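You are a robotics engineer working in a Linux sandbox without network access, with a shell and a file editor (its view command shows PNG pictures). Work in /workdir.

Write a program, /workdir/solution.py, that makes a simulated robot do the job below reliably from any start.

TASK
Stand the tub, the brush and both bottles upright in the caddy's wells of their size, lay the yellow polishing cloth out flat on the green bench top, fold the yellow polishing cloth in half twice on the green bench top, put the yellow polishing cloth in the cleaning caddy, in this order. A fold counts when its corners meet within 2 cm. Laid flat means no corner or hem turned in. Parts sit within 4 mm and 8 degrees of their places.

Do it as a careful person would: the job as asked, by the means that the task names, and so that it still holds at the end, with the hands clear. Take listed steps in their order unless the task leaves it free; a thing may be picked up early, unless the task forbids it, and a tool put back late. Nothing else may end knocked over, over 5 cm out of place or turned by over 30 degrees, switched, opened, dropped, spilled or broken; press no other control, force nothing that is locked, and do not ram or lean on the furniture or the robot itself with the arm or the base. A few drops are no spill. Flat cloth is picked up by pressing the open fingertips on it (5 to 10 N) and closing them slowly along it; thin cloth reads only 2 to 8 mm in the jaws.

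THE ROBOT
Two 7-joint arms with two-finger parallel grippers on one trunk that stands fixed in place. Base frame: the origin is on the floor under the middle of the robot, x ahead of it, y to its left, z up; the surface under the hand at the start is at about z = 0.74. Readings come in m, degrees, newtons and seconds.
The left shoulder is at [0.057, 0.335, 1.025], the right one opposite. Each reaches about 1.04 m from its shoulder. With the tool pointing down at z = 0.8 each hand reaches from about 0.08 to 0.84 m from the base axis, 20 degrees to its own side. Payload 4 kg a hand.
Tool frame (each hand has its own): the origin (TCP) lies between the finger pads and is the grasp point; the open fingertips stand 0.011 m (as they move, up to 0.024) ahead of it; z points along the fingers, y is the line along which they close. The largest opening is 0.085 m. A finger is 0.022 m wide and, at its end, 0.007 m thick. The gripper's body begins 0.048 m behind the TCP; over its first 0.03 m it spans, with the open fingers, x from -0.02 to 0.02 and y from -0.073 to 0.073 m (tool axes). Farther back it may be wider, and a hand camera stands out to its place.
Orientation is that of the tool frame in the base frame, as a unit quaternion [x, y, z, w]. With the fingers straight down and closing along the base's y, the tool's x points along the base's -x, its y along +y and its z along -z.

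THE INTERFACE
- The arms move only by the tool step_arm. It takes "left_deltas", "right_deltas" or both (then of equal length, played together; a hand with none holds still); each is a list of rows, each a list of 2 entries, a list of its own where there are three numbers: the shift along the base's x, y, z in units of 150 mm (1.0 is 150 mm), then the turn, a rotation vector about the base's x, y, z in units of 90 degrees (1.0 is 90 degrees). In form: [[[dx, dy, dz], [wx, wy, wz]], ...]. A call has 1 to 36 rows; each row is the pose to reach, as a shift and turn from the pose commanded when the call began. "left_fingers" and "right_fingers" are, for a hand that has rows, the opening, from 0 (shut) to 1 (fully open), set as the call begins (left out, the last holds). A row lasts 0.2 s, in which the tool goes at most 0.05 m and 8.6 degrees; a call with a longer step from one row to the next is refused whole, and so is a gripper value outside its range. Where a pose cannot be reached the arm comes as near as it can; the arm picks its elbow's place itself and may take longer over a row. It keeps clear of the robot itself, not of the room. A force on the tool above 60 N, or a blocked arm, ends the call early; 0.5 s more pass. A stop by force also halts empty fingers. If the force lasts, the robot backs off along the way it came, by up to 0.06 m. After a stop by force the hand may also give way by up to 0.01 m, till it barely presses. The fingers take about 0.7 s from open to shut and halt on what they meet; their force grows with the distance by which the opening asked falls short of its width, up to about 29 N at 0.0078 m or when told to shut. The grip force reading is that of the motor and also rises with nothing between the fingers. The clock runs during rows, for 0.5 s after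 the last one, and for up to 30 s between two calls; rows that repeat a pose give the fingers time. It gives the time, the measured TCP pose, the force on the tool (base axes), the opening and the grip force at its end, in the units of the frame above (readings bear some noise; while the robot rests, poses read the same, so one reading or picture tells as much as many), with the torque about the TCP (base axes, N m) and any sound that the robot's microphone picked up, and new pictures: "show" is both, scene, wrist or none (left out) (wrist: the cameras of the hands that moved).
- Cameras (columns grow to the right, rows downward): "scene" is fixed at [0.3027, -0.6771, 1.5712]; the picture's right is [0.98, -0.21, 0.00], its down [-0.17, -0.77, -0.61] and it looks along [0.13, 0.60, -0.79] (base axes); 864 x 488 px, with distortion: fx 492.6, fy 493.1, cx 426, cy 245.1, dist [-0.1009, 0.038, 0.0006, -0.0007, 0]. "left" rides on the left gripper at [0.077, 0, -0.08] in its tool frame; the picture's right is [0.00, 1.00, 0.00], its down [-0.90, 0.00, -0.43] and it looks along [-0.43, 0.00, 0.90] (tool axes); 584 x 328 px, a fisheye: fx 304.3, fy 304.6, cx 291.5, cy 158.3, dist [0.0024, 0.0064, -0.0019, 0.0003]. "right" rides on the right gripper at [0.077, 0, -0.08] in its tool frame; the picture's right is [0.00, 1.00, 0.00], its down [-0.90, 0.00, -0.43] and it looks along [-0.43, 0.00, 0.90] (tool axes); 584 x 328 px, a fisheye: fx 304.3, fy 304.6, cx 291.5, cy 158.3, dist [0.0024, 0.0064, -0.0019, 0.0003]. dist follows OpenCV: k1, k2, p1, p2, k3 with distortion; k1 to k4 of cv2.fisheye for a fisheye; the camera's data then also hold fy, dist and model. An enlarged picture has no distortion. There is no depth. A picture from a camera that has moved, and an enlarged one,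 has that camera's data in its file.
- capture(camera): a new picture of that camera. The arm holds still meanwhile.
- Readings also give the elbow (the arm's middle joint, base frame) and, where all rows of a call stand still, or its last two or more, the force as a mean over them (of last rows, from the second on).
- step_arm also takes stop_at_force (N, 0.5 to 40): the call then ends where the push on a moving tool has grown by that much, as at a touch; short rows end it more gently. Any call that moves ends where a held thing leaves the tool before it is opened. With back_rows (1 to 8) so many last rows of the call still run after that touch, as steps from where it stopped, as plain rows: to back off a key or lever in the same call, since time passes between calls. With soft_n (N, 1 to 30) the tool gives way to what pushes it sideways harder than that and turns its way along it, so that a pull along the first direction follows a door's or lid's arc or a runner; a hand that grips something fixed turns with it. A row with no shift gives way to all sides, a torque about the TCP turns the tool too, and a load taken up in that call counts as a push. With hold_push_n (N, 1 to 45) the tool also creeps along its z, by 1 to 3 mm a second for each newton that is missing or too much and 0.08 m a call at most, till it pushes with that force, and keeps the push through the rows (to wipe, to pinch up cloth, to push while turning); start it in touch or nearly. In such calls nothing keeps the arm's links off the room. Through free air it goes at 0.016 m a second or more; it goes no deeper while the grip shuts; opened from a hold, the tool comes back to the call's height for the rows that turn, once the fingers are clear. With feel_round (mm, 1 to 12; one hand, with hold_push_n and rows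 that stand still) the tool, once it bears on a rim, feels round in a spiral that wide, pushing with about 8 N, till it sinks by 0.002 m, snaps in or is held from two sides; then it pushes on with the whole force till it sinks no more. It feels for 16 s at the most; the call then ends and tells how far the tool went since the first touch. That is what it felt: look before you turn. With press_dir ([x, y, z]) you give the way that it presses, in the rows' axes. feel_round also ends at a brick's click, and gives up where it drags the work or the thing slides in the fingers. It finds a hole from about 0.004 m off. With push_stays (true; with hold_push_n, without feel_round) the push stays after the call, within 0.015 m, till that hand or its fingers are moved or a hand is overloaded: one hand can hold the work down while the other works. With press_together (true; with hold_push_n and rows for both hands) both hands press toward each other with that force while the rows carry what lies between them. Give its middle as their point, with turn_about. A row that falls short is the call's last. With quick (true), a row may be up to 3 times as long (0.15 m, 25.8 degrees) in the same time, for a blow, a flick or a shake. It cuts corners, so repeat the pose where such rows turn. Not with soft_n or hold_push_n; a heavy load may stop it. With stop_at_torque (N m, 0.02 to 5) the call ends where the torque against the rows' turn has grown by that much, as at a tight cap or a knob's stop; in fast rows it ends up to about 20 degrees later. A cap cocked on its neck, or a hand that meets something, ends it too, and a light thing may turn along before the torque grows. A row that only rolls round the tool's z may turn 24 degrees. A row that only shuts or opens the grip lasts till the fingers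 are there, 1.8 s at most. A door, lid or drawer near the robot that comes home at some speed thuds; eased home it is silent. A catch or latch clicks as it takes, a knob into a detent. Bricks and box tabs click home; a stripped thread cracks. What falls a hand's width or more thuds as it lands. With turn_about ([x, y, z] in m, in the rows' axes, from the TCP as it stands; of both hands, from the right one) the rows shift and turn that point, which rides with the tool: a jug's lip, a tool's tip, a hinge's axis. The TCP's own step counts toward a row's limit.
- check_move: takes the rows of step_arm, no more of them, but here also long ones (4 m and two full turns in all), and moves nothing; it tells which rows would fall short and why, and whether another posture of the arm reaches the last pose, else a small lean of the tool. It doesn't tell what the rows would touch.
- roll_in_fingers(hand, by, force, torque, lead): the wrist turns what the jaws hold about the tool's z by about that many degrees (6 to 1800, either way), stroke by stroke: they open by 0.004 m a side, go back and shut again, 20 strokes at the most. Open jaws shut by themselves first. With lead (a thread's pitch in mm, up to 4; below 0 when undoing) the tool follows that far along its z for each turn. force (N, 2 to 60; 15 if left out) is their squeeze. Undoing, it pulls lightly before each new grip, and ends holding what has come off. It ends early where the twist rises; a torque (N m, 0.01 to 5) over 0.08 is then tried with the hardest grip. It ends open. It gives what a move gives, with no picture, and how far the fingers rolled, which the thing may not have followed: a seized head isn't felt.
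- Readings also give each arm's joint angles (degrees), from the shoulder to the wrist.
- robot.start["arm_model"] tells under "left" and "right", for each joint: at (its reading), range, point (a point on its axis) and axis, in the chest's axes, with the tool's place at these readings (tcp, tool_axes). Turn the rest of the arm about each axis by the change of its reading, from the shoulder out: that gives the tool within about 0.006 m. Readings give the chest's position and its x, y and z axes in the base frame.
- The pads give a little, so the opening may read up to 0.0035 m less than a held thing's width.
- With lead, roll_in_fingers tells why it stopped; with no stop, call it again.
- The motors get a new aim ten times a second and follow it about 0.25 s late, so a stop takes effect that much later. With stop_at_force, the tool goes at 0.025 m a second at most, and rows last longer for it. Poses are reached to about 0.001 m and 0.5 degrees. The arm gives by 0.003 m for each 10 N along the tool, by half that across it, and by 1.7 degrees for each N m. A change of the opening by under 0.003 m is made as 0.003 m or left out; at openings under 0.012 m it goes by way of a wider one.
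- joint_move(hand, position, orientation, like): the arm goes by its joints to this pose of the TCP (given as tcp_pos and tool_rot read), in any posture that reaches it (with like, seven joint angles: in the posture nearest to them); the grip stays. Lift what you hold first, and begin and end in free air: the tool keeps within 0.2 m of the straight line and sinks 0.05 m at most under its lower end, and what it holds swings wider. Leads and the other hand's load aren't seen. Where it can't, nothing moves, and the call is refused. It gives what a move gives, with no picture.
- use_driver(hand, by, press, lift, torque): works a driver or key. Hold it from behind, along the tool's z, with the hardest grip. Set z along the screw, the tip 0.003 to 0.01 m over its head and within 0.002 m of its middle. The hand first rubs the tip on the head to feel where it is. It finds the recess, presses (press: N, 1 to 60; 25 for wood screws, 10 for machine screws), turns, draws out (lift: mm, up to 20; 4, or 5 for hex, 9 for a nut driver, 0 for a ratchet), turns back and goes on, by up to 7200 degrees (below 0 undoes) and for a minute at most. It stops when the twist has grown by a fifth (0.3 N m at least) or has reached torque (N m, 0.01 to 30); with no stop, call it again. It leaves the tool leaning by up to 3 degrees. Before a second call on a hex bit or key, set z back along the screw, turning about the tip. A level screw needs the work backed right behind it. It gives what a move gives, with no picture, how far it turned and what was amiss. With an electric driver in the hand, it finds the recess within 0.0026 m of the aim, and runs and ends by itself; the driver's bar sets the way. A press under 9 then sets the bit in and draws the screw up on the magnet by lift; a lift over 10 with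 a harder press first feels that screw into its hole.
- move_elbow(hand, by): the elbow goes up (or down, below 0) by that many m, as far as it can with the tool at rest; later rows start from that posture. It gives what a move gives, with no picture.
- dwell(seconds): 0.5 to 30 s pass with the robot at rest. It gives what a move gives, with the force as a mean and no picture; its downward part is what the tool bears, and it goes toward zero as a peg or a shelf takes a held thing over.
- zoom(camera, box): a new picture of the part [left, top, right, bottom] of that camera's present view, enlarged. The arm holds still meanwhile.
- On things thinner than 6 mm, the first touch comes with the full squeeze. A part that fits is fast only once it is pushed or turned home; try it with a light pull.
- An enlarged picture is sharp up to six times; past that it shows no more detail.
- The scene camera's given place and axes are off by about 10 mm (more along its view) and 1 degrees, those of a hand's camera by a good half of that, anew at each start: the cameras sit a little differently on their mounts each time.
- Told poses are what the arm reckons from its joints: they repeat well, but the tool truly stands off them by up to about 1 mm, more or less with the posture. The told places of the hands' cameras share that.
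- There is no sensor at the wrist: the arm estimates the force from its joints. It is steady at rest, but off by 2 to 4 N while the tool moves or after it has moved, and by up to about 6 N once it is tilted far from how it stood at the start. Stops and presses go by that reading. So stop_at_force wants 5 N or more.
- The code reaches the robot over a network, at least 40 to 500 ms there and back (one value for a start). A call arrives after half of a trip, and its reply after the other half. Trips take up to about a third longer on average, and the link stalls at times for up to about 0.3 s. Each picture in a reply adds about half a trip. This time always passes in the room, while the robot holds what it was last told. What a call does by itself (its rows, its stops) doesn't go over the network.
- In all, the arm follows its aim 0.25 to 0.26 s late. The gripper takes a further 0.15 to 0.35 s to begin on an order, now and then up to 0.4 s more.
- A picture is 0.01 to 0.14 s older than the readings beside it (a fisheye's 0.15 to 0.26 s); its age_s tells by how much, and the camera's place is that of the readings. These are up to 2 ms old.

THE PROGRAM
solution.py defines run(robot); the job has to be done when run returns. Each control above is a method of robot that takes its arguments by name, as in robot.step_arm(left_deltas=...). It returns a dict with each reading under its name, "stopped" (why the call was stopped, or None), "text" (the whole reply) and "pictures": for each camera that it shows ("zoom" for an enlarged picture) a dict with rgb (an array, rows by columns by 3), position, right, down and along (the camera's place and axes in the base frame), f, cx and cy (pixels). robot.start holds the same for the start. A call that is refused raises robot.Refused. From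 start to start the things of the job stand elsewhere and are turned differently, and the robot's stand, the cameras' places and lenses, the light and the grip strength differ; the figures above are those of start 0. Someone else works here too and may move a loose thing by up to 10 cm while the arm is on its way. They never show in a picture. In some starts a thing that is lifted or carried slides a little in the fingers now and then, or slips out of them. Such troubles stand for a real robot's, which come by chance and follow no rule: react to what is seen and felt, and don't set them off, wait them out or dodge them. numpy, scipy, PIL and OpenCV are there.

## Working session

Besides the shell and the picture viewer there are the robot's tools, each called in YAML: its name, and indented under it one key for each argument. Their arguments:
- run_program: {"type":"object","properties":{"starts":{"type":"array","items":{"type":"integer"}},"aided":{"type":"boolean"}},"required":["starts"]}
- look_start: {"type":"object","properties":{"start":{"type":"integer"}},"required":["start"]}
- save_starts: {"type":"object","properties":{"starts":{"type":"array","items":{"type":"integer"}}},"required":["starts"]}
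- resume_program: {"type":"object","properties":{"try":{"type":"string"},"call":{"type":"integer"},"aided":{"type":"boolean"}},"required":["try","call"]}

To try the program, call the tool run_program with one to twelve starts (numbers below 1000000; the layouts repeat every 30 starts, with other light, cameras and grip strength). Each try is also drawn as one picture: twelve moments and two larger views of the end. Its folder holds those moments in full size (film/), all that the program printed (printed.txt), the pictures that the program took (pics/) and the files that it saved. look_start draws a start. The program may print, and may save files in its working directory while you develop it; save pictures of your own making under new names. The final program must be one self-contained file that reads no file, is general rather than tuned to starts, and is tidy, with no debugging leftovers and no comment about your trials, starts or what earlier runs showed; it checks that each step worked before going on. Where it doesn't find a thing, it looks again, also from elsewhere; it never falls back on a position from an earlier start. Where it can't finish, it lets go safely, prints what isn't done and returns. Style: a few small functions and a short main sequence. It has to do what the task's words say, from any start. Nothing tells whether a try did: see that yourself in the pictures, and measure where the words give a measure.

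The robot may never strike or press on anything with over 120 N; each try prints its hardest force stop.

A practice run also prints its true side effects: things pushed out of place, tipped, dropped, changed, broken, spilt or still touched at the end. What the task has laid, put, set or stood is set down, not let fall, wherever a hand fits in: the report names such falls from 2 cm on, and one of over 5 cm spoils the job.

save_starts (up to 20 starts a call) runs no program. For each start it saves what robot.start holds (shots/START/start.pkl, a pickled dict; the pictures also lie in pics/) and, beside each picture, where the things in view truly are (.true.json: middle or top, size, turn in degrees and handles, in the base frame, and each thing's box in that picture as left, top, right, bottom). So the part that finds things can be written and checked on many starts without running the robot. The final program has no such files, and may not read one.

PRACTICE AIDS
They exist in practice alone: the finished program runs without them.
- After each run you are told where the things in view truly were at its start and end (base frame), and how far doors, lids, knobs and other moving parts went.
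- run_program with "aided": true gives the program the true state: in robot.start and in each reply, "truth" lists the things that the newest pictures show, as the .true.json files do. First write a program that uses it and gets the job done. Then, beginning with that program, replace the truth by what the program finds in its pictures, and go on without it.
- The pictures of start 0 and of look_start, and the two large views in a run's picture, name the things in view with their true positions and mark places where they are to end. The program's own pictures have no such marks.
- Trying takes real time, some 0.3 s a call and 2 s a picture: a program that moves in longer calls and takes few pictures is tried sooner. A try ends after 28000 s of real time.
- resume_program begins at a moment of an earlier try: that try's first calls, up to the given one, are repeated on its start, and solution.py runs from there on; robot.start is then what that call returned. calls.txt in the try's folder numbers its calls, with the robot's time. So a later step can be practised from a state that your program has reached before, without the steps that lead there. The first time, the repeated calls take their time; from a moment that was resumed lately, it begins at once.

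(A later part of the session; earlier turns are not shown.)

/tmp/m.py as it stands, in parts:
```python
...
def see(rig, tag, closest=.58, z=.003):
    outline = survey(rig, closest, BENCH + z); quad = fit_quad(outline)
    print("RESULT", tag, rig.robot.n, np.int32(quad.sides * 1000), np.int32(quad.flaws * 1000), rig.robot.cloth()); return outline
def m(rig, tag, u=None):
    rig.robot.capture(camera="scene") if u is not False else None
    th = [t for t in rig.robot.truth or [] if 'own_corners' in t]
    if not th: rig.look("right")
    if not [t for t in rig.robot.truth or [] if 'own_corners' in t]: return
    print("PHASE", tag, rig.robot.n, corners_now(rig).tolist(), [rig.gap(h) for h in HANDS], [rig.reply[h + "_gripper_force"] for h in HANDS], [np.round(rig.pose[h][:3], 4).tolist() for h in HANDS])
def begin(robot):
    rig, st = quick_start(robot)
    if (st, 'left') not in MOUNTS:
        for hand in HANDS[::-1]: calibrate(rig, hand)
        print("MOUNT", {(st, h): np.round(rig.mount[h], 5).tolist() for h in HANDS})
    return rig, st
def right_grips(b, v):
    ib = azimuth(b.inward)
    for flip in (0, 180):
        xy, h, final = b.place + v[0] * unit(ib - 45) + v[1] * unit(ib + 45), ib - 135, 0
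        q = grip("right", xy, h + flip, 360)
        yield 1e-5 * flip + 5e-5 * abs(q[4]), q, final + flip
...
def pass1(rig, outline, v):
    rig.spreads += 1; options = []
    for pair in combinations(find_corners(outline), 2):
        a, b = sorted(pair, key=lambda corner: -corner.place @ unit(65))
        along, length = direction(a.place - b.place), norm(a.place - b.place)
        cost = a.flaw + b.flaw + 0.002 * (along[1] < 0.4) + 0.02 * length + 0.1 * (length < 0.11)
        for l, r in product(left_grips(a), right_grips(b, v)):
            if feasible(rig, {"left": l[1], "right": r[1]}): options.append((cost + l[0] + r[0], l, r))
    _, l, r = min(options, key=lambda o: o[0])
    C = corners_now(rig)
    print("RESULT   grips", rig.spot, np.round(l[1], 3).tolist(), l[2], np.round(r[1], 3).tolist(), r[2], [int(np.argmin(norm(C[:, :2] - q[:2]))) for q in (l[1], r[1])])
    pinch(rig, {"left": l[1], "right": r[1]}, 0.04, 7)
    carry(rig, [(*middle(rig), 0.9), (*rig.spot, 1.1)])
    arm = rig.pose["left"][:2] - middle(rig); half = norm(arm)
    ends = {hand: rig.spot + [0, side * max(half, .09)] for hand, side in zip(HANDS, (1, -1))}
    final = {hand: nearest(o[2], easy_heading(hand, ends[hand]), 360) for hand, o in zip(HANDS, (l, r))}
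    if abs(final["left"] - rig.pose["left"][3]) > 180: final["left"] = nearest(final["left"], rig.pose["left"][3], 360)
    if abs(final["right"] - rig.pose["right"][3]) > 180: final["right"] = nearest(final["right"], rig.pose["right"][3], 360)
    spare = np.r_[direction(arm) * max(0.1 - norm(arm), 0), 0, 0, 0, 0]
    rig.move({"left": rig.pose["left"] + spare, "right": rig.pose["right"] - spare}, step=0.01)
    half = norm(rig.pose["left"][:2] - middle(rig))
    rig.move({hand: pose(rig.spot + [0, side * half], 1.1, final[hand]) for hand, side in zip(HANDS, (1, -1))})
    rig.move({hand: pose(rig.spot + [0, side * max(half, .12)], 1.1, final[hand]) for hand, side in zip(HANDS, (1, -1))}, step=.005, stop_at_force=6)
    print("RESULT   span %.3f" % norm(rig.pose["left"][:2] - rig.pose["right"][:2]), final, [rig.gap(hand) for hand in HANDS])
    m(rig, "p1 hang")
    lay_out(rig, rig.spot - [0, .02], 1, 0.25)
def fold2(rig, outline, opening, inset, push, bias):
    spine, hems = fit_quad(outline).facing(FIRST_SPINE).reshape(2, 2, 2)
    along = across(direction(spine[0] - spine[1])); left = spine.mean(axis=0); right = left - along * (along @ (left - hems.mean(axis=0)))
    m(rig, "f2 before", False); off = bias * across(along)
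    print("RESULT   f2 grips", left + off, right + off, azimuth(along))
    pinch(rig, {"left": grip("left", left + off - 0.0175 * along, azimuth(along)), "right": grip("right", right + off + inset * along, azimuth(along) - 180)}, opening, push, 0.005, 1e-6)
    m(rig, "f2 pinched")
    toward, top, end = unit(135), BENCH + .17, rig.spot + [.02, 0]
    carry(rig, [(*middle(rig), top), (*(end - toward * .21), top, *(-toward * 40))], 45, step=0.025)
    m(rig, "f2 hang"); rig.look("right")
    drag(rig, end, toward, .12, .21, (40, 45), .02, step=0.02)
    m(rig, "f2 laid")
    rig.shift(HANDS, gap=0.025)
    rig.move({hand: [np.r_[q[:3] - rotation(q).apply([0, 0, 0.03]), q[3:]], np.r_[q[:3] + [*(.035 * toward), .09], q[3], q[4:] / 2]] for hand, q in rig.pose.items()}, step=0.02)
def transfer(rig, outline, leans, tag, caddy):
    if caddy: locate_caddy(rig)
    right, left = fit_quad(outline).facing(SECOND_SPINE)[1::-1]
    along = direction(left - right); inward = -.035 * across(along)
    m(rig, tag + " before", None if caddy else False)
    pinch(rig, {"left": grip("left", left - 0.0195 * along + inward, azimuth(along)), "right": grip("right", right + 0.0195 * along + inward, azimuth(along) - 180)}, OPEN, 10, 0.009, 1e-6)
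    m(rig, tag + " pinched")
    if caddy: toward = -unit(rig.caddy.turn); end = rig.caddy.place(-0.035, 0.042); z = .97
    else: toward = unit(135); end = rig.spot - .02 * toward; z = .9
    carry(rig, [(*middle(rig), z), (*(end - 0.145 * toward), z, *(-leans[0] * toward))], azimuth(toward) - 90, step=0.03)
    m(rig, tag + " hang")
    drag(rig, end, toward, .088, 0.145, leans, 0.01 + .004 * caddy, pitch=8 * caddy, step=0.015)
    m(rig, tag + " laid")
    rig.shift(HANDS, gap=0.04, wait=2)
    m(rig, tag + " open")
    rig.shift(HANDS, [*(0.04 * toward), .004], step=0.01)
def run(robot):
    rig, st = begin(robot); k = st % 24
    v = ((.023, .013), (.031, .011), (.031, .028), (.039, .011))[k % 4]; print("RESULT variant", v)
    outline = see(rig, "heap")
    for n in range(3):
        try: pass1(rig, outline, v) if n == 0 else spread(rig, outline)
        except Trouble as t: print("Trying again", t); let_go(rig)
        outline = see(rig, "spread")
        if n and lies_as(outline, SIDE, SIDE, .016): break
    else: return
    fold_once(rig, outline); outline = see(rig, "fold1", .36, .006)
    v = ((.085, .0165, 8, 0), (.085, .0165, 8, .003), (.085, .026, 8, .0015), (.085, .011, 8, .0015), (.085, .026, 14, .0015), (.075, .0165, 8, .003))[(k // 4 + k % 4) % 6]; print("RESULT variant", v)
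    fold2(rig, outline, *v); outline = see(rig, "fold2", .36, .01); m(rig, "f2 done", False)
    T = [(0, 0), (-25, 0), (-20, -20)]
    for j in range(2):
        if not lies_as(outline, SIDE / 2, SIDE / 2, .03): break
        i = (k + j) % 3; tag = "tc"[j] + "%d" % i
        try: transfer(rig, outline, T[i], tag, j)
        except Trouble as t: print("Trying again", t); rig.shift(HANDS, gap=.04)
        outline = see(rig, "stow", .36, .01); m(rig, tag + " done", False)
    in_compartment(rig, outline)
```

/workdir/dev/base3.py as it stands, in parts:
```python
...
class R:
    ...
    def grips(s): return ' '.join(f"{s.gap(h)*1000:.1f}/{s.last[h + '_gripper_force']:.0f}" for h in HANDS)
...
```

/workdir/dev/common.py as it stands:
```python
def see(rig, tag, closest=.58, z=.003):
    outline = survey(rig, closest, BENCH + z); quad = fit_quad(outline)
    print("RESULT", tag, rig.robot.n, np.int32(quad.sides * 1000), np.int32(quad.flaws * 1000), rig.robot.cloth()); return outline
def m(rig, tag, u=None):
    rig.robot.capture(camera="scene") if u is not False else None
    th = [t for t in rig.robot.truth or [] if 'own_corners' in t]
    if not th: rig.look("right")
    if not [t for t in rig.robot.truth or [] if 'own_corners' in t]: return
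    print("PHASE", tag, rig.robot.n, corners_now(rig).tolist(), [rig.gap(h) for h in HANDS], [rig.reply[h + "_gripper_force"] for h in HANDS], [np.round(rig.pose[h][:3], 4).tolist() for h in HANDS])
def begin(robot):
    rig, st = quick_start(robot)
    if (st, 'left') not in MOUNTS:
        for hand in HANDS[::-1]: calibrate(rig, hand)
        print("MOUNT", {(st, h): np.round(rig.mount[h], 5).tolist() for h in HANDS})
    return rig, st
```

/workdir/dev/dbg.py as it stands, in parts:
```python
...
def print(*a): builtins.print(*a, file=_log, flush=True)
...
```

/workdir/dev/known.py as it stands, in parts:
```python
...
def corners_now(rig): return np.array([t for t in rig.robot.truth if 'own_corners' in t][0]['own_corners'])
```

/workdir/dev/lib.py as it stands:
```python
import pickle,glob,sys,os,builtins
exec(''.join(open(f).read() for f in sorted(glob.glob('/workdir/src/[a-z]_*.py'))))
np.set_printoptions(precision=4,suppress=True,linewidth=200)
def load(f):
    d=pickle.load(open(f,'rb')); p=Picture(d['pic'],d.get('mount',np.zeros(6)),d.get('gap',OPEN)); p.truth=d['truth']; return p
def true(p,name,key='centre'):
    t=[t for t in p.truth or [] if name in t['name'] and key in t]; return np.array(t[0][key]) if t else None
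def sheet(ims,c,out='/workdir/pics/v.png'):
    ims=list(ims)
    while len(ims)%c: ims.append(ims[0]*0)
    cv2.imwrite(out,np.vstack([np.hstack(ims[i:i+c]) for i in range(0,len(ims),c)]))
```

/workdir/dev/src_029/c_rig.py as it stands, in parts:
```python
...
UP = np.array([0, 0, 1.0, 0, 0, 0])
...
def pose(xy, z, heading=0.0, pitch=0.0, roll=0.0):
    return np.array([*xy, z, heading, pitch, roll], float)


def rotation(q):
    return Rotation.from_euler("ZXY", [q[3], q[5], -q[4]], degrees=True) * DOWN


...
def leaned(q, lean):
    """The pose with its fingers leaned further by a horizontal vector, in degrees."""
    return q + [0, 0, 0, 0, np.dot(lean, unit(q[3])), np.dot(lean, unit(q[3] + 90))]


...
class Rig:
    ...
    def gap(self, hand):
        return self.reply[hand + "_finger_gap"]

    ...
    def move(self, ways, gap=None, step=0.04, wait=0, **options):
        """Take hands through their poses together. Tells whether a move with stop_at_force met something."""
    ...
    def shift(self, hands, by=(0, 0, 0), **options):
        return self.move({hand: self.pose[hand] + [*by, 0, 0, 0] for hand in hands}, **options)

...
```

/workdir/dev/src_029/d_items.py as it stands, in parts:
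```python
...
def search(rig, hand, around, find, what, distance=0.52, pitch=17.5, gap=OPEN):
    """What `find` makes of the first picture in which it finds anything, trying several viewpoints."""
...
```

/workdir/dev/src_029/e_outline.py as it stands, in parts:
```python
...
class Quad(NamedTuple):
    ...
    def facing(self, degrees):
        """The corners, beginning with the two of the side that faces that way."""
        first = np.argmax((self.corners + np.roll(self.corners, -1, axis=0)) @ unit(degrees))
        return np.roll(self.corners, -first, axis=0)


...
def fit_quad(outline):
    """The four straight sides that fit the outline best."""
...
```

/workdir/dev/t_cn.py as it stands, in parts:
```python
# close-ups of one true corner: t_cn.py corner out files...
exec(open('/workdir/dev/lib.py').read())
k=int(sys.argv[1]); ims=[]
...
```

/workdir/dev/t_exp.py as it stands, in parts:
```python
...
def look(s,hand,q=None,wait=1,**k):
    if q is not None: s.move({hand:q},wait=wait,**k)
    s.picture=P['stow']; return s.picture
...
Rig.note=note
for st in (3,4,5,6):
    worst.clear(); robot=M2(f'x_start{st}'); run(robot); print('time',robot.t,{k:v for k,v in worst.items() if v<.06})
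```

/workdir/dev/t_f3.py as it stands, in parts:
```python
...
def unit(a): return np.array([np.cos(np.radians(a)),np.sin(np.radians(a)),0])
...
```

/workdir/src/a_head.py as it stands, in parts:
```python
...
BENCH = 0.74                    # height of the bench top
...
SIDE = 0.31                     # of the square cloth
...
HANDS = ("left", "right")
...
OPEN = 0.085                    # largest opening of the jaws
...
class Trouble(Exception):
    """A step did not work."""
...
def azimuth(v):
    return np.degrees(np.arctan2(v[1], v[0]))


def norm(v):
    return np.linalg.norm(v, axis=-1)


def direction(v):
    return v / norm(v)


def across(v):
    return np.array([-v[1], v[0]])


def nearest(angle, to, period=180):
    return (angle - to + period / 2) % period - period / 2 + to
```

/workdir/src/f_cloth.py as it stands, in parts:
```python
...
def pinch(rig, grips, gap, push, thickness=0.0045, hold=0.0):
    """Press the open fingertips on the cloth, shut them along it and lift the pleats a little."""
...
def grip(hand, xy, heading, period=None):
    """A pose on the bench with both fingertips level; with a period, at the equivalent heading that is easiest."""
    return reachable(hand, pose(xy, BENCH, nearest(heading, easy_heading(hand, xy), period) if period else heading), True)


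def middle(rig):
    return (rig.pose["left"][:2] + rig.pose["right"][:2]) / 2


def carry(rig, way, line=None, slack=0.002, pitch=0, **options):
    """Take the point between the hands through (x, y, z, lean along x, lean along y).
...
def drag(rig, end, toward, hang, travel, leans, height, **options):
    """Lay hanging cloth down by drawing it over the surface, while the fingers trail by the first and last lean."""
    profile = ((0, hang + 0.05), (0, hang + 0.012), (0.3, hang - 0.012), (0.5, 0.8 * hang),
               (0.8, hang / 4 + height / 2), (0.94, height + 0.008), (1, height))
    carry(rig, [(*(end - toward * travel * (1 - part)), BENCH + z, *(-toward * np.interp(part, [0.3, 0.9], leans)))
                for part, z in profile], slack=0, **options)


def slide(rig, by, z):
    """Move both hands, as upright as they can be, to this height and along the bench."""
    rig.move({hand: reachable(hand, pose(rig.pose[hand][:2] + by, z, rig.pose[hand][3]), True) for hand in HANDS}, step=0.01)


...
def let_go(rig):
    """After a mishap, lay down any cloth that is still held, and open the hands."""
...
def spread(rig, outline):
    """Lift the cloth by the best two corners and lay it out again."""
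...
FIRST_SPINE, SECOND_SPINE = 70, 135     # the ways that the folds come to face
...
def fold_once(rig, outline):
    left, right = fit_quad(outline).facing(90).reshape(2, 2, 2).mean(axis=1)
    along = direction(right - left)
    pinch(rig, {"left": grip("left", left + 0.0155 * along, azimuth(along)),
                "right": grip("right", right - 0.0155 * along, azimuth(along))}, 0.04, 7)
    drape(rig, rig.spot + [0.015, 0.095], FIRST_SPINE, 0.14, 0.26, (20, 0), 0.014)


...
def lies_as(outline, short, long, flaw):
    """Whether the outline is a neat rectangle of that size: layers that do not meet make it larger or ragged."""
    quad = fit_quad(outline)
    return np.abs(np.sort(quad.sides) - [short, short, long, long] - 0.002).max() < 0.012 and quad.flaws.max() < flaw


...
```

```bash
cd /workdir; grep -n "def land" -A32 dev/base3.py; grep -n "def shift" -A8 dev/base3.py;  grep -n "def move" -A32 dev/base3.py; grep -B8 -A3 "RESULT held2" runs/016_start5/log.txt | cut -c1-260; grep -B7 -A1 "PHASE f2 pinched" runs/032_start15/log.txt | cut -c1-260
```

```text
88:def land(r, spots, gap, push, thick=.0045):
89-    """spots: hand -> (xy, heading[, pitch])"""
90-    q = {h: reachable(h, pose([*s[0], BENCH + thick - short(gap)], *s[1:]), True) for h, s in spots.items()}
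91-    for p in q.values(): p[2] += .011 * abs(np.sin(np.radians(p[4])))
92-    r.move({h: [q[h] + .14 * UP, q[h] + .02 * UP, q[h]] for h in q}, {h: gap for h in q}, tag='over')
93-    press(r, None, push, tag='press', hold=3)
94-def pinch(r, spots, gap=.04, push=7, thick=.0045):
95-    land(r, spots, gap, push, thick); press(r, 0, push)
96-    r.shift(HANDS, [0, 0, .012], gaps={h: 0 for h in HANDS}, tag='held')
97-def carry(r, way, turn=0, step=.035, tag='', slack=.002, pitch=None, **kw):
98-    """way: (x, y, z, lean_x, lean_y) of the middle between the hands; the pair turns by `turn` degrees on the way to the second point"""
99-    m = pair_mid(r); ways = {}
100-    way = [np.r_[w, np.zeros(5 - len(w)), turn * (k > 0)] for k, w in enumerate(way)]
101-    if turn: way[1:2] = np.linspace(way[0], way[1], int(abs(turn) // 12) + 2)[1:]
102-    for h in HANDS:
103-        o = r.cmd[h][:2] - m; d = np.linalg.norm(o) - slack / 2
104-        ways[h] = [leaned(pose([*(w[:2] + d * unit(angle(o) + w[5])), w[2]], r.cmd[h][3] + w[5], (pitch or {}).get(h, 0)), w[3:5]) for w in way]
105-    return r.move(ways, step=step, tag=tag, **kw)
106-def pair_angle(r): return angle(r.cmd['left'][:2] - r.cmd['right'][:2])
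107-def pair_mid(r): return (r.cmd['left'][:2] + r.cmd['right'][:2]) / 2
108-
109-STARTS = {(0.4885, 0.2384): 25, (0.5086, 0.308): 1, (0.4749, 0.2645): 2, (0.5408, 0.3935): 3, (0.5095, 0.188): 4, (0.4678, 0.2766): 5, (0.5045, 0.3726): 6, (0.4728, 0.4057): 7, (0.4598, 0.2894): 8, (0.4597, 0.2902): 9, (0.4221, 0.4834): 10, (0.435, 0.3249): 11, (0.4354, 0.3257): 12, (0.5681, 0.422): 13, (0.4287, 0.1653): 14, (0.4921, 0.231): 15, (0.4949, 0.3097): 16, (0.4892, 0.3463): 17, (0.4952, 0.3843): 18, (0.4862, 0.2418): 19, (0.4593, 0.2907): 20, (0.4476, 0.3086): 21, (0.4952, 0.4107): 22, (0.4632, 0.3963): 23, (0.4894, 0.2347): 24, (0.4936, 0.2259): 26, (0.4122, 0.2045): 27, (0.4888, 0.393): 28, (0.5427, 0.5209): 29}
110-def which(robot): return min(STARTS.items(), key=lambda kv: np.linalg.norm(np.subtract(kv[0], robot.start['left_tcp_pos'][:2])))[1]
64:    def shift(s, hands, d, **kw):
65-        d = np.r_[d, np.zeros(6 - len(d))]
66-        return s.move({h: s.cmd[h] + d for h in hands}, **kw)
67-    def gap(s, h): return s.last[h + '_finger_gap']
68-    def grips(s): return ' '.join(f"{s.gap(h)*1000:.1f}/{s.last[h + '_gripper_force']:.0f}" for h in HANDS)
69-    def pic(s, cam, name, box=None):
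70-        r = s.robot.capture(camera=cam) if box is None else s.robot.zoom(camera=cam, box=[int(v) for v in box])
71-        p = r['pictures']['zoom' if box is not None else cam]
72-        pickle.dump({'pic': p, 'truth': r.get('truth'), 'state': {k: v for k, v in s.last.items() if k != 'pictures'}}, open(name + '.pkl', 'wb'))
42:    def move(s, ways, gaps=None, step=.045, hold=0, tag='', **kw):
43-        ways = {h: np.vstack([s.cmd[h], w]) for h, w in ways.items()}
44-        rows = {h: [] for h in ways}
45-        for k in range(len(next(iter(ways.values()))) - 1):
46-            n = max(max(np.linalg.norm(w[k+1, :3] - w[k, :3]) / step, np.linalg.norm(w[k+1, 3:] - w[k, 3:]) / 5.5, 1) for w in ways.values())
47-            for h, w in ways.items(): rows[h] += [reachable(h, q) if np.any(w[k] != w[k+1]) else q for q in np.linspace(w[k], w[k+1], int(np.ceil(n)) + 1)[1:]]
48-        for h in rows: rows[h] += [rows[h][-1]] * hold
49-        for a in range(0, len(next(iter(rows.values()))), 36):
50-            args = dict(kw); goal = {}
51-            for h, p in rows.items():
52-                q0 = s.cmd[h]; p = p[a:a + 36]; goal[h] = p[-1]
53-                args[h + '_deltas'] = [[((tcp(q) - tcp(q0)) / .15).tolist(), ((rotation(q) * rotation(q0).inv()).as_rotvec() / (np.pi / 2)).tolist()] for q in p]
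54-                if gaps and h in gaps: args[h + '_fingers'] = float(np.clip(gaps[h] / .085, 0, 1))
55-            s.last = s.robot.step_arm(**args)
56-            extra = [l for l in s.last['text'].split('\n') if not l.startswith(('left_', 'right_', 'chest', 't:', 'left joints', 'right joints', 'stops so far')) or 'reach' in l]
57-            if extra: print('   TEXT', extra)
58-            for h in rows:
59-                s.cmd[h] = goal[h]; s.sync(h)
60-                if not (s.last['stopped'] or 'hold_push_n' in kw) and np.linalg.norm(s.cmd[h][:3] - goal[h][:3]) > .012: print('SHORT', tag, h, mm(goal[h][:3]), mm(s.cmd[h][:3] - goal[h][:3]))
61-            if s.last['stopped']: break
62-        s.log(tag, list(rows))
63-        return s.last
64-    def shift(s, hands, d, **kw):
65-        d = np.r_[d, np.zeros(6 - len(d))]
66-        return s.move({h: s.cmd[h] + d for h in hands}, **kw)
67-    def gap(s, h): return s.last[h + '_finger_gap']
68-    def grips(s): return ' '.join(f"{s.gap(h)*1000:.1f}/{s.last[h + '_gripper_force']:.0f}" for h in HANDS)
69-    def pic(s, cam, name, box=None):
70-        r = s.robot.capture(camera=cam) if box is None else s.robot.zoom(camera=cam, box=[int(v) for v in box])
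71-        p = r['pictures']['zoom' if box is not None else cam]
72-        pickle.dump({'pic': p, 'truth': r.get('truth'), 'state': {k: v for k, v in s.last.items() if k != 'pictures'}}, open(name + '.pkl', 'wb'))
73-        th = cloth_truth(r); s.truth = r.get('truth')
74-        print('pic', name, th and (th['own_corners'], th['top_z'], th['lies_open']), flush=True)
[ 379 t=136.0] home   r: [ 0.4398 -0.1557  1.0329] [ 0. 26. -0.] F[1.8, -0.3, -0.6] gap 0.0847 gf 0.2 q[23, 0, -14, 110, 20, 50, -46]
pic fold1 ([[0.317, -0.163, 0.742], [0.319, -0.161, 0.741], [0.613, -0.266, 0.741], [0.615, -0.27, 0.741]], 0.752, 0.51)
RESULT fold1 [-3, 3] [3, -3] [0, 0] [-3, 3] [-1, 1] [-1, 1] 0.752
[ 389 t=141.9] over   l: [ 0.515  -0.0866  0.7318] [70.  0.  0.] F[0.3, -1.5, -0.1] gap 0.0851 gf 0.1 q[36, 60, -15, 66, 16, 56, -122]  r: [ 0.4717 -0.2031  0.7314] [-110.    0.   -0.] F[0.5, -0.5, 0.6] gap 0.0847 gf 0.1 q[21, 42, 6, 110, -8, 29, -120]
[ 395 t=143.4] press   l: [ 0.5159 -0.088   0.7284] [70. -0.  0.] F[-1.5, 2.0, 7.3] gap 0.0856 gf 0.3 q[36, 60, -15, 65, 16, 56, -122]  r: [ 0.4722 -0.203   0.7292] [-110.   -0.    0.] F[-2.0, -1.8, 8.7] gap 0.0856 gf 2.1 q[21, 42, 6, 110, -8, 29, -120]
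[ 426 t=149.1] shut   l: [ 0.5162 -0.0897  0.7421] [70. -0. -1.] F[1.5, -2.7, 7.7] gap 0.0059 gf 7.7 q[36, 59, -15, 66, 15, 56, -122]  r: [ 0.4738 -0.2018  0.7427] [-111.   -0.    0.] F[0.6, -1.1, 8.2] gap 0.0055 gf 8.4 q[21, 40, 6, 109, -8, 31, -120]
[ 431 t=149.9] held   l: [ 0.5151 -0.087   0.7468] [70.  0. -0.] F[1.4, -1.5, -0.9] gap 0.0053 gf 5.1 q[36, 58, -15, 66, 15, 58, -122]  r: [ 0.4721 -0.2023  0.7503] [-111.   -0.    0.] F[0.5, 0.0, -2.1] gap 0.0053 gf 8.2 q[21, 39, 6, 110, -8, 32, -120]
pic held2z ([[0.348, -0.174, 0.742], [0.349, -0.173, 0.741], [0.583, -0.256, 0.741], [0.584, -0.259, 0.741]], 0.78, 0.41)
RESULT held2 5.3/5 5.3/8 [33, 32, -32, -33]
[ 468 t=155.3] lift   l: [ 0.6794 -0.2901  0.9081] [ 45.   0. -40.] F[-0.6, 1.6, -0.9] gap 0.0053 gf 4.8 q[40, 60, -17, 46, 22, 37, -101]  r: [ 0.5935 -0.3751  0.9078] [-135.    0.   40.] F[-1.4, -1.0, -2.0] gap 0.0053 gf 8.3 q[50, 34, 51, 113, 18, 20, -161]
pic hang2 ([[0.576, -0.382, 0.779], [0.587, -0.386, 0.78], [0.589, -0.385, 0.781], [0.582, -0.388, 0.791]], 0.933, 0.07)
RESULT hang2 5.3/5 5.3/8 [129, 128, 127, 117]
RESULT   f2 grips [ 0.5093 -0.1275] [ 0.4559 -0.2739] 69.97952571498831
#61 451s t=167.4 ['pinch', 'fold2'] s | l [ 0.5025 -0.1438  0.7551] F[0.5,0.4,-0.1] g85.1/0 q[44,63,-7,56,7,61,-120] | r [ 0.4621 -0.2582  0.7559] F[-0.4,-0.7,1.1] g85.1/0 q[-5,42,-22,114,31,30,-149]
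#62 457s t=168.9 ['pinch', 'fold2'] s | l [ 0.5033 -0.1444  0.7527] F[-0.2,1.2,8.9] g85.5/0 q[44,63,-7,56,7,61,-120] | r [ 0.4626 -0.2583  0.7533] F[-0.9,-2.4,7.2] g85.5/0 q[-5,43,-22,113,31,29,-149]
#63 487s t=174.6 ['pinch', 'fold2'] s | l [ 0.5047 -0.1462  0.7662] F[2.0,0.4,6.8] g4.4/24 q[44,62,-7,55,7,62,-120] | r [ 0.4641 -0.2578  0.7668] F[0.8,0.1,7.9] g5.2/4 q[-6,41,-23,113,30,31,-148]
#64 492s t=175.5 ['pinch', 'fold2'] s | l [ 0.5025 -0.1441  0.7704] F[0.8,-2.0,-0.4] g4.4/23 q[44,62,-7,55,6,63,-120] | r [ 0.462  -0.2578  0.774 ] F[0.6,-0.3,-0.3] g4.8/4 q[-7,40,-24,113,29,32,-147]
RESULT   pinched [0.0044, 0.0048]
#65 pic 10 scene ['m', 'fold2'] [[0.575, -0.317, 0.741], [0.339, -0.225, 0.741], [0.332, -0.218, 0.741], [0.574, -0.311, 0.741]] 0.779 0.42
PHASE f2 pinched 10 [[0.575, -0.317, 0.741], [0.339, -0.225, 0.741], [0.332, -0.218, 0.741], [0.574, -0.311, 0.741]] [0.0044, 0.0048] [23.3, 3.5] [[0.5023, -0.144, 0.7464], [0.462, -0.2577, 0.75]]
#66 522s t=180.6 ['carry', 'fold2'] s | l [ 0.6882 -0.329   0.9275] F[1.0,0.0,-0.5] g4.1/23 q[45,65,-8,36,12,34,-97] | r [ 0.6059 -0.4144  0.9283] F[-0.3,-1.3,1.3] g4.8/3 q[32,30,35,111,39,21,-175]
```

```bash
cd /workdir; cat > /tmp/v.py <<'EOF'
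exec(open('/workdir/dev/lib.py').read())
import re
ims=[]
for d in ['032_start4','032_start13','032_start23','032_start24','033_start12','032_start9','032_start5','032_start6','032_start15','033_start21','033_start17','033_start14']:
    log=open(f'runs/{d}/log.txt').read(); n=int(re.search(r'PHASE f2 hang (\d+)',log)[1])+1
    p=pickle.load(open(glob.glob(f'runs/{d}/{n:03d}_*.pkl')[0],'rb'))['pic']
    im=cv2.resize(p['rgb'][160:260,246:336,::-1],None,fx=3,fy=3,interpolation=cv2.INTER_CUBIC).copy(); cv2.putText(im,d[9:],(3,15),0,.6,(0,0,255),2); ims.append(im)
sheet(ims,6)
EOF
python3 /tmp/v.py; ls runs/016_start5/*.pkl
```

```text
runs/016_start5/fold1.pkl
runs/016_start5/fold2.pkl
runs/016_start5/hang0.pkl
runs/016_start5/hang1.pkl
runs/016_start5/hang1z.pkl
runs/016_start5/hang2.pkl
runs/016_start5/hang2z.pkl
runs/016_start5/hang_pass2.pkl
runs/016_start5/heap.pkl
runs/016_start5/held2z.pkl
runs/016_start5/ironed.pkl
runs/016_start5/pass1.pkl
runs/016_start5/pass2.pkl
```

View /workdir/pics/v.png

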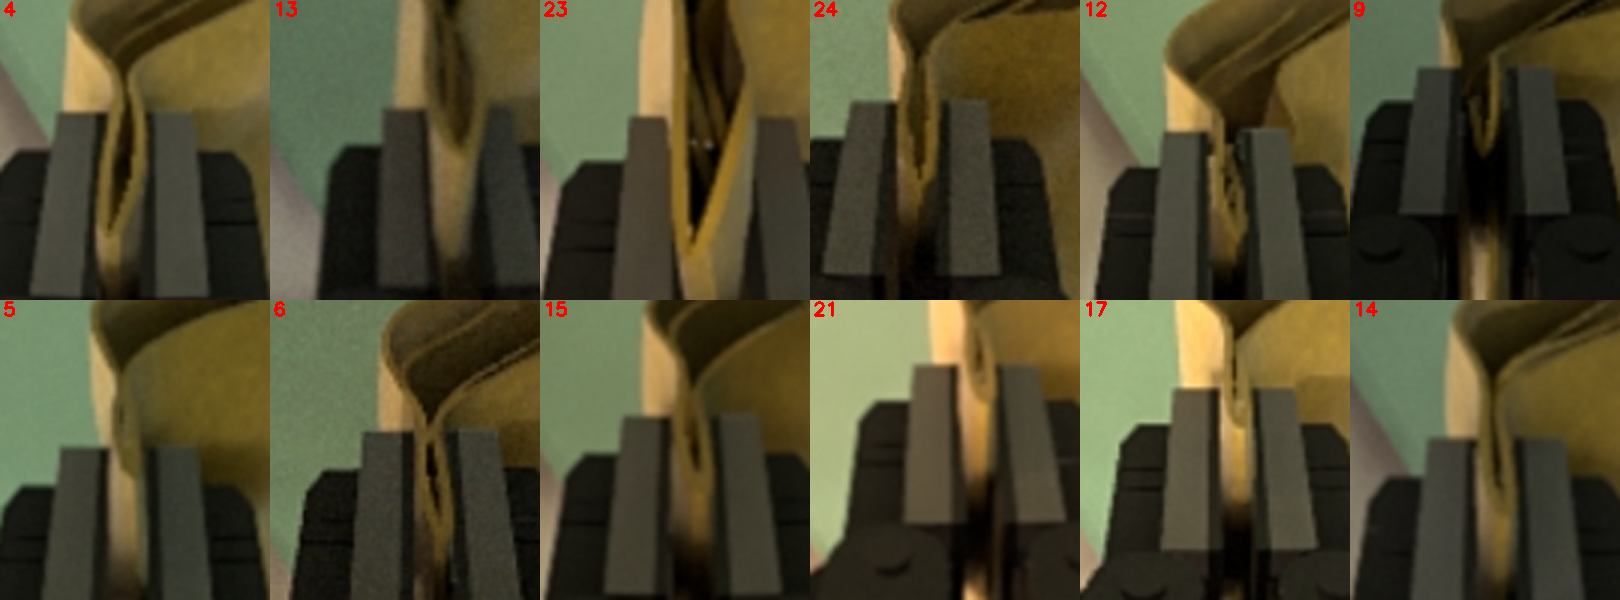

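```bash
cd /workdir; cat > /tmp/v.py <<'EOF'
exec(open('/workdir/dev/lib.py').read())
ims=[]
for n in ('held2z','hang2z'):
  for s in (4,5,8,9):
    p=pickle.load(open(f'runs/016_start{s}/{n}.pkl','rb'))['pic']
    im=cv2.resize(p['rgb'][...,::-1],(400,400)).copy(); cv2.putText(im,f'{s} {n}',(3,15),0,.6,(0,0,255),2); ims.append(im)
sheet(ims,4)
EOF
python3 /tmp/v.py; for b in 032 033; do python3 dev/t_ph.py $b '^[tc]\d' | grep -v "variant\|Trying" | grep -B1 "^   "; done | grep -v "^--" | cut -c1-100
```

```text
== 3
   t0 before  u [  2   8   7 -18] v [-6  7  3 -4] max 28
   t0 pinched u [ -6  10  11 -14] v [-7  8  4 -5] max 28 g6.7/18 7.9/14
   t0 hang    u [-12   6  10  -5] v [-6  8  1 -4] max 30 g6.5/18 7.9/15
   t0 laid    u [ -7   8  10 -11] v [-4 10  0 -6] max 26
   t0 open    u [ -7   8   9 -11] v [-4 10  0 -6] max 26
   t0 done    u [ -8   9  10 -11] v [-5 10  0 -5] max 26
== 4
   t1 before  u [  3   5   5 -13] v [-4  3  4 -3] max 19
   t1 pinched u [-5  3 10 -7] v [-5  1  1  3] max 17 g3.8/33 11.2/29
   t1 done    u [ 27  14  -5 -35] v [-13   4  -1  10] max 65
== 6
   t0 before  u [  2   2  12 -15] v [-7  1 10 -4] max 31
   t0 pinched u [ -4  -1  15 -10] v [-6  0  8 -2] max 26 g6.7/16 7.0/18
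   t0 hang    u [-9 -7 16  1] v [-11  -2   8   4] max 34 g6.4/15 7.0/18
   t0 laid    u [-2 -4 13 -7] v [-5 -1  5  0] max 19
   t0 open    u [-1 -4 12 -6] v [-5 -1  6  0] max 19
   t0 done    u [-2 -4 12 -6] v [-5 -1  6  0] max 19
   c1 before  u [-2 -4 12 -6] v [-5 -1  6  0] max 19
   c1 pinched u [-2 -4 12 -6] v [-4 -1  4  0] max 18 g7.7/18 8.3/8
   c1 hang    u [-14  -6  19   2] v [ 18   4  -6 -17] max 49 g7.0/17 8.3/8
   c1 laid    u [ 0 -2  7 -5] v [-6 -4 13 -4] max 20
   c1 open    u [ 1 -3  7 -5] v [-5 -4 13 -3] max 20
   c1 done    u [ 1 -3  7 -5] v [-6 -4 13 -4] max 21
== 7
   t1 before  u [ 11 -16   7  -2] v [ -2 -15  -1  18] max 35
   t1 pinched u [ 11 -15   7  -3] v [  2 -14  -4  16] max 32 g8.4/23 12.0/30
   t1 done    u [ 20 -14 -11   5] v [ 10 -10 -14  14] max 39
== 8
   t2 before  u [  5   7   7 -18] v [ -1   6   5 -10] max 29
   t2 pinched u [  2   8   8 -18] v [-2  5  3 -7] max 28 g10.0/32 13.2/34
   t2 done    u [ 10   3  -2 -11] v [-16   3   5   8] max 32
== 9
   t0 before  u [  5   8   4 -18] v [-4  8  1 -5] max 28
   t0 pinched u [  1   9   7 -17] v [-3 10  0 -7] max 31 g6.7/23 7.0/21
   t0 hang    u [-9  5 10 -6] v [-13   8   4   1] max 27 g6.7/22 7.0/21
   t0 laid    u [ -6   7   9 -10] v [-11  10   2  -1] max 28
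   t0 open    u [ -6   8   8 -11] v [-10   9   2  -1] max 28
   t0 done    u [ -6   7   8 -10] v [-10   9   3  -2] max 27
== 13
   t1 before  u [  3   6   7 -16] v [-7  3  9 -4] max 26
   t1 pinched u [ -5   7  10 -12] v [-10   2  10  -2] max 25 g10.9/21 7.3/16
   t1 done    u [  7  19 -10 -15] v [-11   6   3   1] max 35
== 15
   t0 before  u [ -1  -2  12 -10] v [-7 -1 11 -3] max 26
   t0 pinched u [-2 -3 14 -9] v [-6 -2  9 -2] max 25 g13.3/21 6.7/14
   t0 hang    u [-6 -8 15 -1] v [-5 -3  8  1] max 27 g13.3/20 6.7/15
   t0 laid    u [ -1  -5  16 -10] v [-4 -2  8 -2] max 27
   t0 open    u [ -1  -5  15 -10] v [-5 -2  8 -1] max 26
   t0 done    u [-3 -4 16 -8] v [-6 -2 10 -2] max 26
== 23
   t2 before  u [  8   6  -4 -11] v [ 2  8 -4 -6] max 23
   t2 pinched u [ 7  5 -3 -9] v [ 3  7 -4 -6] max 20 g5.3/43 10.1/40
   t2 hang    u [ 1  1 -3  1] v [ 1  5 -5 -1] max 15 g5.3/43 10.1/39
   t2 laid    u [ 5  2 -4 -4] v [ 3  5 -5 -2] max 13
   t2 open    u [ 5  2 -4 -4] v [ 3  5 -5 -2] max 13
   t2 done    u [ 3  3 -3 -3] v [ 2  5 -5 -2] max 12
== 24
   t0 before  u [  4   7   4 -14] v [-3  6  2 -5] max 23
   t0 pinched u [ -1   7   6 -12] v [ 0  6 -3 -3] max 22 g4.4/23 15.6/19
   t0 hang    u [-22  -9 -10  40] v [-8  3 -5 10] max 79 g4.4/23 15.6/19
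   t0 laid    u [-8  1 -4 10] v [ -7   1 -15  20] max 38
   t0 open    u [-8  1 -4 11] v [ -8   2 -14  21] max 38
   t0 done    u [-21   4  -1  18] v [-10   5 -11  16] max 47
== 1
   t1 before  u [  1   8   6 -15] v [-2  6  1 -6] max 26
   t1 pinched u [ -2   8   7 -14] v [-1  6  1 -5] max 25 g12.4/20 7.2/20
   t1 done    u [ 19  13  -4 -29] v [-8  7  0  0] max 48
== 12
   t0 before  u [  5   5   1 -12] v [-9 -1  8  2] max 20
   t0 pinched u [  4   6   2 -12] v [-8 -1  8  1] max 18 g5.3/29 13.2/29
   t0 hang    u [ 0  1  3 -4] v [-10  -3   9   4] max 21 g5.3/29 13.2/29
   t0 laid    u [ 2  3  3 -8] v [-9 -3  8  4] max 17
   t0 open    u [ 3  3  2 -7] v [-9 -3  9  4] max 17
   t0 done    u [-3  5  5 -6] v [-12  -2  10   5] max 23
   c1 before  u [-3  5  5 -6] v [-12  -2  10   5] max 23
   c1 pinched u [-6  7  5 -6] v [-12  -1   9   4] max 24 g12.7/26 6.5/17
   c1 hang    u [-13   7   9  -3] v [ 22   6  -6 -22] max 74 g13.5/27 6.5/17
   c1 laid    u [ 8  7 -6 -9] v [-22   2  12   7] max 37
   c1 open    u [ 9  7 -7 -9] v [-20   3  11   6] max 34
   c1 done    u [ 8  7 -7 -9] v [-22   3  12   7] max 36
== 14
   t2 before  u [-1  2  5 -5] v [-10  -4  24 -10] max 36
   t2 pinched u [-8  2 14 -8] v [ -6   1  17 -11] max 36 g5.3/19 7.1/12
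   t2 done    u [ 24   9 -13 -21] v [  8   0  15 -23] max 54
== 16
   t1 before  u [  4   7  11 -22] v [-8  3 -4  9] max 36
   t1 pinched u [  5   7  10 -23] v [-4  4 -6  7] max 35 g10.6/30 12.2/25
   t1 done    u [ 11   8   7 -26] v [-7  3  3  1] max 38
== 17
   t2 before  u [-1 -3 13 -8] v [-8  0 10 -2] max 24
   t2 pinched u [-1 -4 13 -7] v [-8 -1 11 -2] max 23 g5.3/40 16.5/37
   t2 hang    u [-4 -6 13 -3] v [-6  2  7 -3] max 22 g5.3/39 16.5/36
   t2 laid    u [-1 -4 12 -7] v [-6  1  8 -2] max 21
   t2 open    u [-1 -4 12 -7] v [-7  1  8 -2] max 21
   t2 done    u [-1 -4 13 -7] v [-6  1  7 -2] max 21
```

View /workdir/pics/v.png

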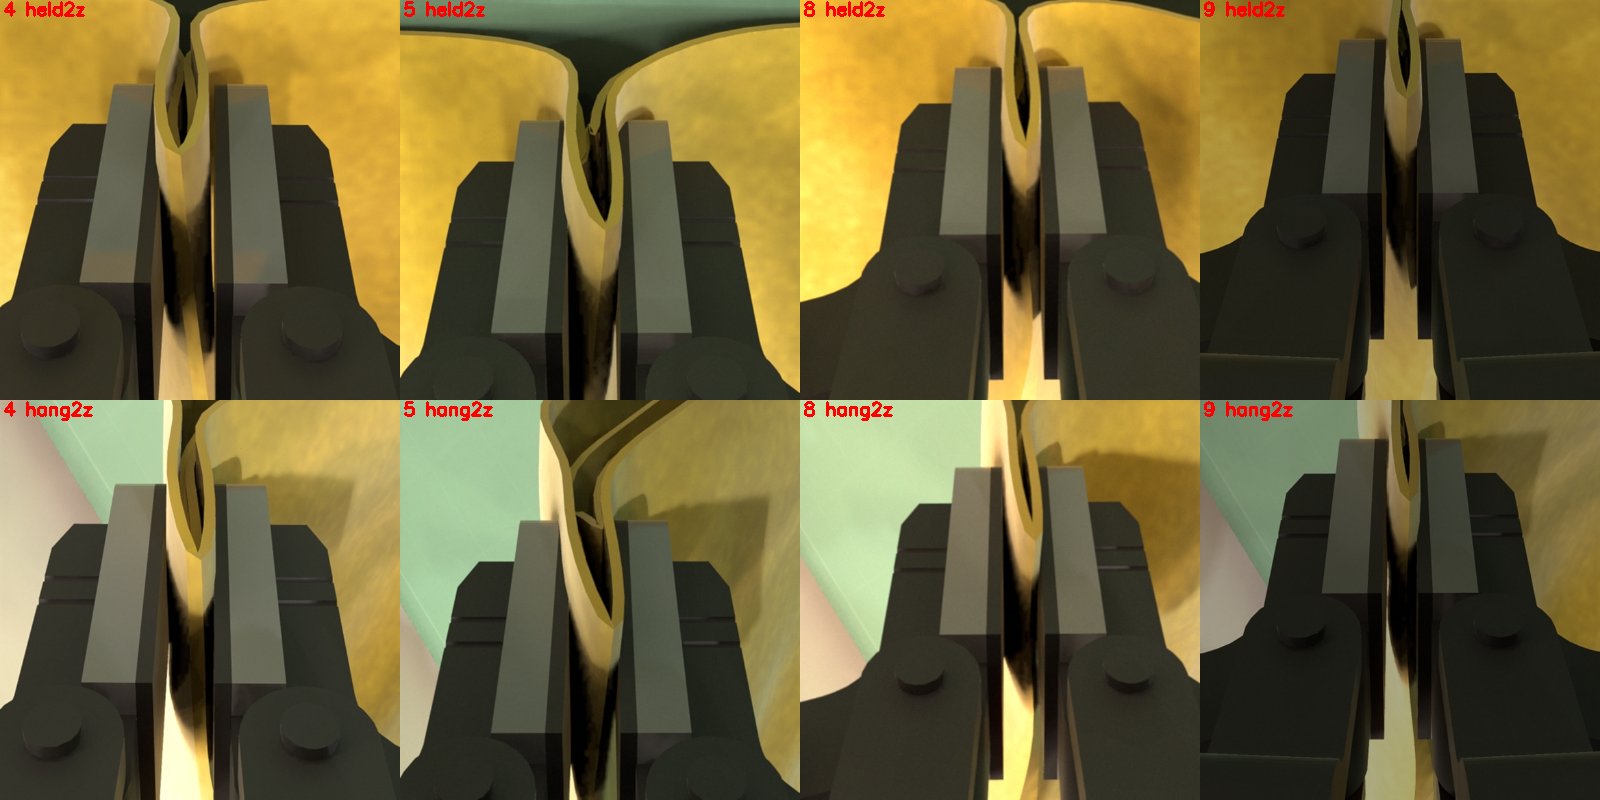

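```bash
cd /workdir
python3 - <<'EOF'
s=open('dev/e20.py').read()
a=s.index("def right_grips"); b=s.index("def fold2"); c=s.index("def transfer"); d=s.index("def run")
open('dev/common.py','a').write(s[a:b].replace('    m(rig, "p1 hang")\n','')+s[c:d]+'''def to_strip(robot):
    rig, st = begin(robot); outline = see(rig, "heap")
    for n in range(3):
        try: pass1(rig, outline, (.026, .012)) if n == 0 else spread(rig, outline)
        except Trouble as t: print("Trying again", t); let_go(rig)
        outline = see(rig, "spread")
        if n and lies_as(outline, SIDE, SIDE, .012): break
    else: raise Trouble("not flat")
    fold_once(rig, outline)
    return rig, st, see(rig, "fold1", .36, .006)
''')
EOF
cat > dev/e21.py <<'EOF'
def pinch2(rig, grips, gap, push, thickness):
    """grips: contact point of the lowest fingertip edge"""
    rise = 0.013 * (gap / OPEN) ** 2.6; down = {}
    for hand, q in grips.items():
        t = np.radians(q[4]); side = np.sign(t) * min(abs(t) / .2, 1) * .011
        down[hand] = q + np.r_[(side * np.cos(t) + rise * np.sin(t)) * unit(q[3]), thickness + side * np.sin(t) - rise * np.cos(t), 0, 0, 0]
    rig.move({hand: [q + 0.16 * UP, q + 0.02 * UP, q] for hand, q in down.items()}, gap=gap, step=0.045)
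    rig.shift(grips, hold_push_n=push, wait=3)
    rig.shift(grips, hold_push_n=push, gap=0)
    rig.shift(grips, [0, 0, 0.012])
    print("RESULT   pinched", [rig.gap(hand) for hand in grips])
def carry2(rig, way, pitches, line=None, slack=0.002, **options):
    arm = rig.pose["left"][:2] - middle(rig)
    turn = 0 if line is None else nearest(line - azimuth(arm), 0, 360)
    way = [np.r_[point, np.zeros(5 - len(point)), turn * (k > 0)] for k, point in enumerate(way)]
    way[1:2] = np.linspace(way[0], way[1], int(abs(turn) // 12) + 2)[1:]
    rig.move({hand: [leaned(pose(p[:2] + side * (norm(arm) - slack / 2) * unit(azimuth(arm) + p[5]), p[2], rig.pose[hand][3] + p[5], pitch), p[3:5]) for p in way]
              for hand, side, pitch in zip(HANDS, (1, -1), pitches)}, **options)
def h2(rig, outline, lp, rp, inset, bias):
    spine, hems = fit_quad(outline).facing(FIRST_SPINE).reshape(2, 2, 2)
    along = across(direction(spine[0] - spine[1])); left = spine.mean(axis=0); right = left - along * (along @ (left - hems.mean(axis=0)))
    m(rig, "f2 before", False); off = bias * across(along)
    pinch2(rig, {"left": pose(left + off - (.010 if lp else 0.0175) * along, BENCH, azimuth(along) - 180 * (lp > 0), lp), "right": pose(right + off + inset * along, BENCH, azimuth(along), rp)}, OPEN, 10, 0.005)
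    m(rig, "f2 pinched")
    toward, top, end = unit(135), BENCH + .17, rig.spot + [.02, 0]
    carry2(rig, [(*middle(rig), top), (*(end - toward * .21), top, *(-toward * 20))], (lp, rp), 45, step=0.025)
    m(rig, "f2 hang"); rig.look("left")
    hang, height = .12, .026
    profile = ((0, hang + 0.05), (0, hang + 0.012), (0.3, hang - 0.012), (0.5, 0.8 * hang), (0.8, hang / 4 + height / 2 + .005), (0.94, height + 0.008), (1, height))
    carry2(rig, [(*(end - toward * .21 * (1 - part)), BENCH + z, *(-toward * 20)) for part, z in profile], (lp, rp), slack=0, step=.02)
    m(rig, "f2 laid")
    rig.shift(HANDS, gap=0.025)
    rig.move({hand: [np.r_[q[:3] - rotation(q).apply([0, 0, 0.04]), q[3:]], np.r_[q[:3] - rotation(q).apply([0, 0, 0.04]) + [0, 0, .08], q[3:]]] for hand, q in rig.pose.items()}, step=0.02)
def s_lay(rig, outline, G, centre):
    far, S, Cn, _ = fit_quad(outline).facing(FIRST_SPINE); a = direction(far - S); v = across(a)
    m(rig, "f2 before", False)
    Cn = S - v * (v @ (S - Cn))
    pinch(rig, {"left": grip("left", S + (centre + .0015) * a - .0175 * v, azimuth(v)), "right": grip("right", Cn + (centre + .0015) * a + .0165 * v, azimuth(v) - 180)}, G, 8, .005, 1e-6)
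    m(rig, "f2 pinched")
    L = SIDE - centre - G / 2 + .005; d = unit(0); xe = np.array([rig.spot[0] - .12, rig.spot[1] + .03]); top = BENCH + L + .05
    carry(rig, [(*(middle(rig) + .03 * a), BENCH + .1), (*(xe - .08 * d), top)], 90, step=.03)
    m(rig, "f2 hang")
    drag(rig, xe + L * d, d, L, L + .08, (0, 0), .03, step=.03)
    m(rig, "f2 laid"); rig.look("right")
    C = corners_now(rig); e = np.sort(C[:, 0])[:2].mean(); xh = middle(rig)
    Lm = xh[0] - e + .008; xf = np.array([e + SIDE - Lm - .004, xh[1]]); print("RESULT   L", L, Lm, xf)
    carry(rig, [(*(xh + t * (xf - xh)), BENCH + z) for t, z in ((.15, .055), (.4, .075), (.65, .07), (.88, .04), (1, .018), (1, .009))], slack=0, step=.02)
    m(rig, "f2 back")
    rig.shift(HANDS, gap=0.04); m(rig, "f2 open")
    slide(rig, -(SIDE - Lm + .015) * d, BENCH + .009)
def run(robot):
    rig, st, outline = to_strip(robot); k = [3, 5, 6, 7, 8, 9, 11, 12, 13, 15, 17, 23].index(st)
    v = ((0, 50, .008, 0), (.066, .029), (35, 50, .008, -.004), (0, 35, .006, 0), (.07, .0465), (0, 50, .012, 0), (35, 50, .008, 0), (.05, .021), (0, 35, .010, 0), (.066, .029), (35, 40, .008, -.004), (0, 58, .008, 0))[k]; print("RESULT variant", v)
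    (h2 if len(v) == 4 else s_lay)(rig, outline, *v); outline = see(rig, "fold2", .36, .01); m(rig, "f2 done", False)
EOF
cat dev/known.py dev/common.py dev/e21.py > /tmp/m.py; dev/build.sh /tmp/m.py; cat dev/common.py dev/e21.py > /tmp/e.py; sed -i 's/for st in (3,4,5,6)/for st in eval(os.environ.get("ST","(3,5,6,7)"))/' dev/t_exp.py; ST='(3,5,6,7,23)' python3 dev/t_exp.py /tmp/e.py 2>&1 | grep -v "^PHASE\|pinched" | tail -20
```

```text
RESULT   L 0.25299999999999995 0.631 [-0.325 -0.205]
time 107.70000000000003 {'pinch': np.float64(0.035), 'carry': np.float64(0.014), 'slide': np.float64(0.007), 'rise': np.float64(0.007), 's_lay': np.float64(0.047)}
RESULT   grips [ 0.49  -0.235] [0.362, -0.288, 0.74, 7.719, 0.0, 0.0] -90 [0.448, -0.384, 0.74, -42.344, 0.0, 0.0] 0 [0, 0]
RESULT   span 0.240 {'left': np.float64(-90.00000000000001), 'right': np.float64(-3.552713678800501e-15)} [0.003, 0.003]
RESULT   grips [ 0.49  -0.235] [0.336, -0.094, 0.74, -91.328, 0.0, 0.0] [0.329, -0.376, 0.74, 88.672, 0.0, 0.0] [ 0.9997 -0.0232]
RESULT   hanging [0.003, 0.003]
RESULT variant (35, 50, 0.008, -0.004)
time 94.90000000000002 {'pinch': np.float64(0.035), 'carry': np.float64(0.054)}
RESULT   grips [ 0.49  -0.235] [0.362, -0.288, 0.74, 7.719, 0.0, 0.0] -90 [0.448, -0.384, 0.74, -42.344, 0.0, 0.0] 0 [0, 0]
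RESULT   span 0.240 {'left': np.float64(-90.00000000000001), 'right': np.float64(-3.552713678800501e-15)} [0.003, 0.003]
RESULT   grips [ 0.49  -0.235] [0.336, -0.094, 0.74, -91.328, 0.0, 0.0] [0.329, -0.376, 0.74, 88.672, 0.0, 0.0] [ 0.9997 -0.0232]
RESULT   hanging [0.003, 0.003]
RESULT variant (0, 35, 0.006, 0)
time 90.30000000000001 {'pinch': np.float64(0.035), 'carry': np.float64(0.054), 'rise': np.float64(0.056), 'carry2': np.float64(0.041), 'h2': np.float64(0.041)}
RESULT   grips [ 0.49  -0.235] [0.362, -0.288, 0.74, 7.719, 0.0, 0.0] -90 [0.448, -0.384, 0.74, -42.344, 0.0, 0.0] 0 [0, 0]
RESULT   span 0.240 {'left': np.float64(-90.00000000000001), 'right': np.float64(-3.552713678800501e-15)} [0.003, 0.003]
RESULT   grips [ 0.49  -0.235] [0.336, -0.094, 0.74, -91.328, 0.0, 0.0] [0.329, -0.376, 0.74, 88.672, 0.0, 0.0] [ 0.9997 -0.0232]
RESULT   hanging [0.003, 0.003]
RESULT variant (0, 58, 0.008, 0)
time 91.30000000000001 {'pinch': np.float64(0.035), 'carry': np.float64(0.054)}
```

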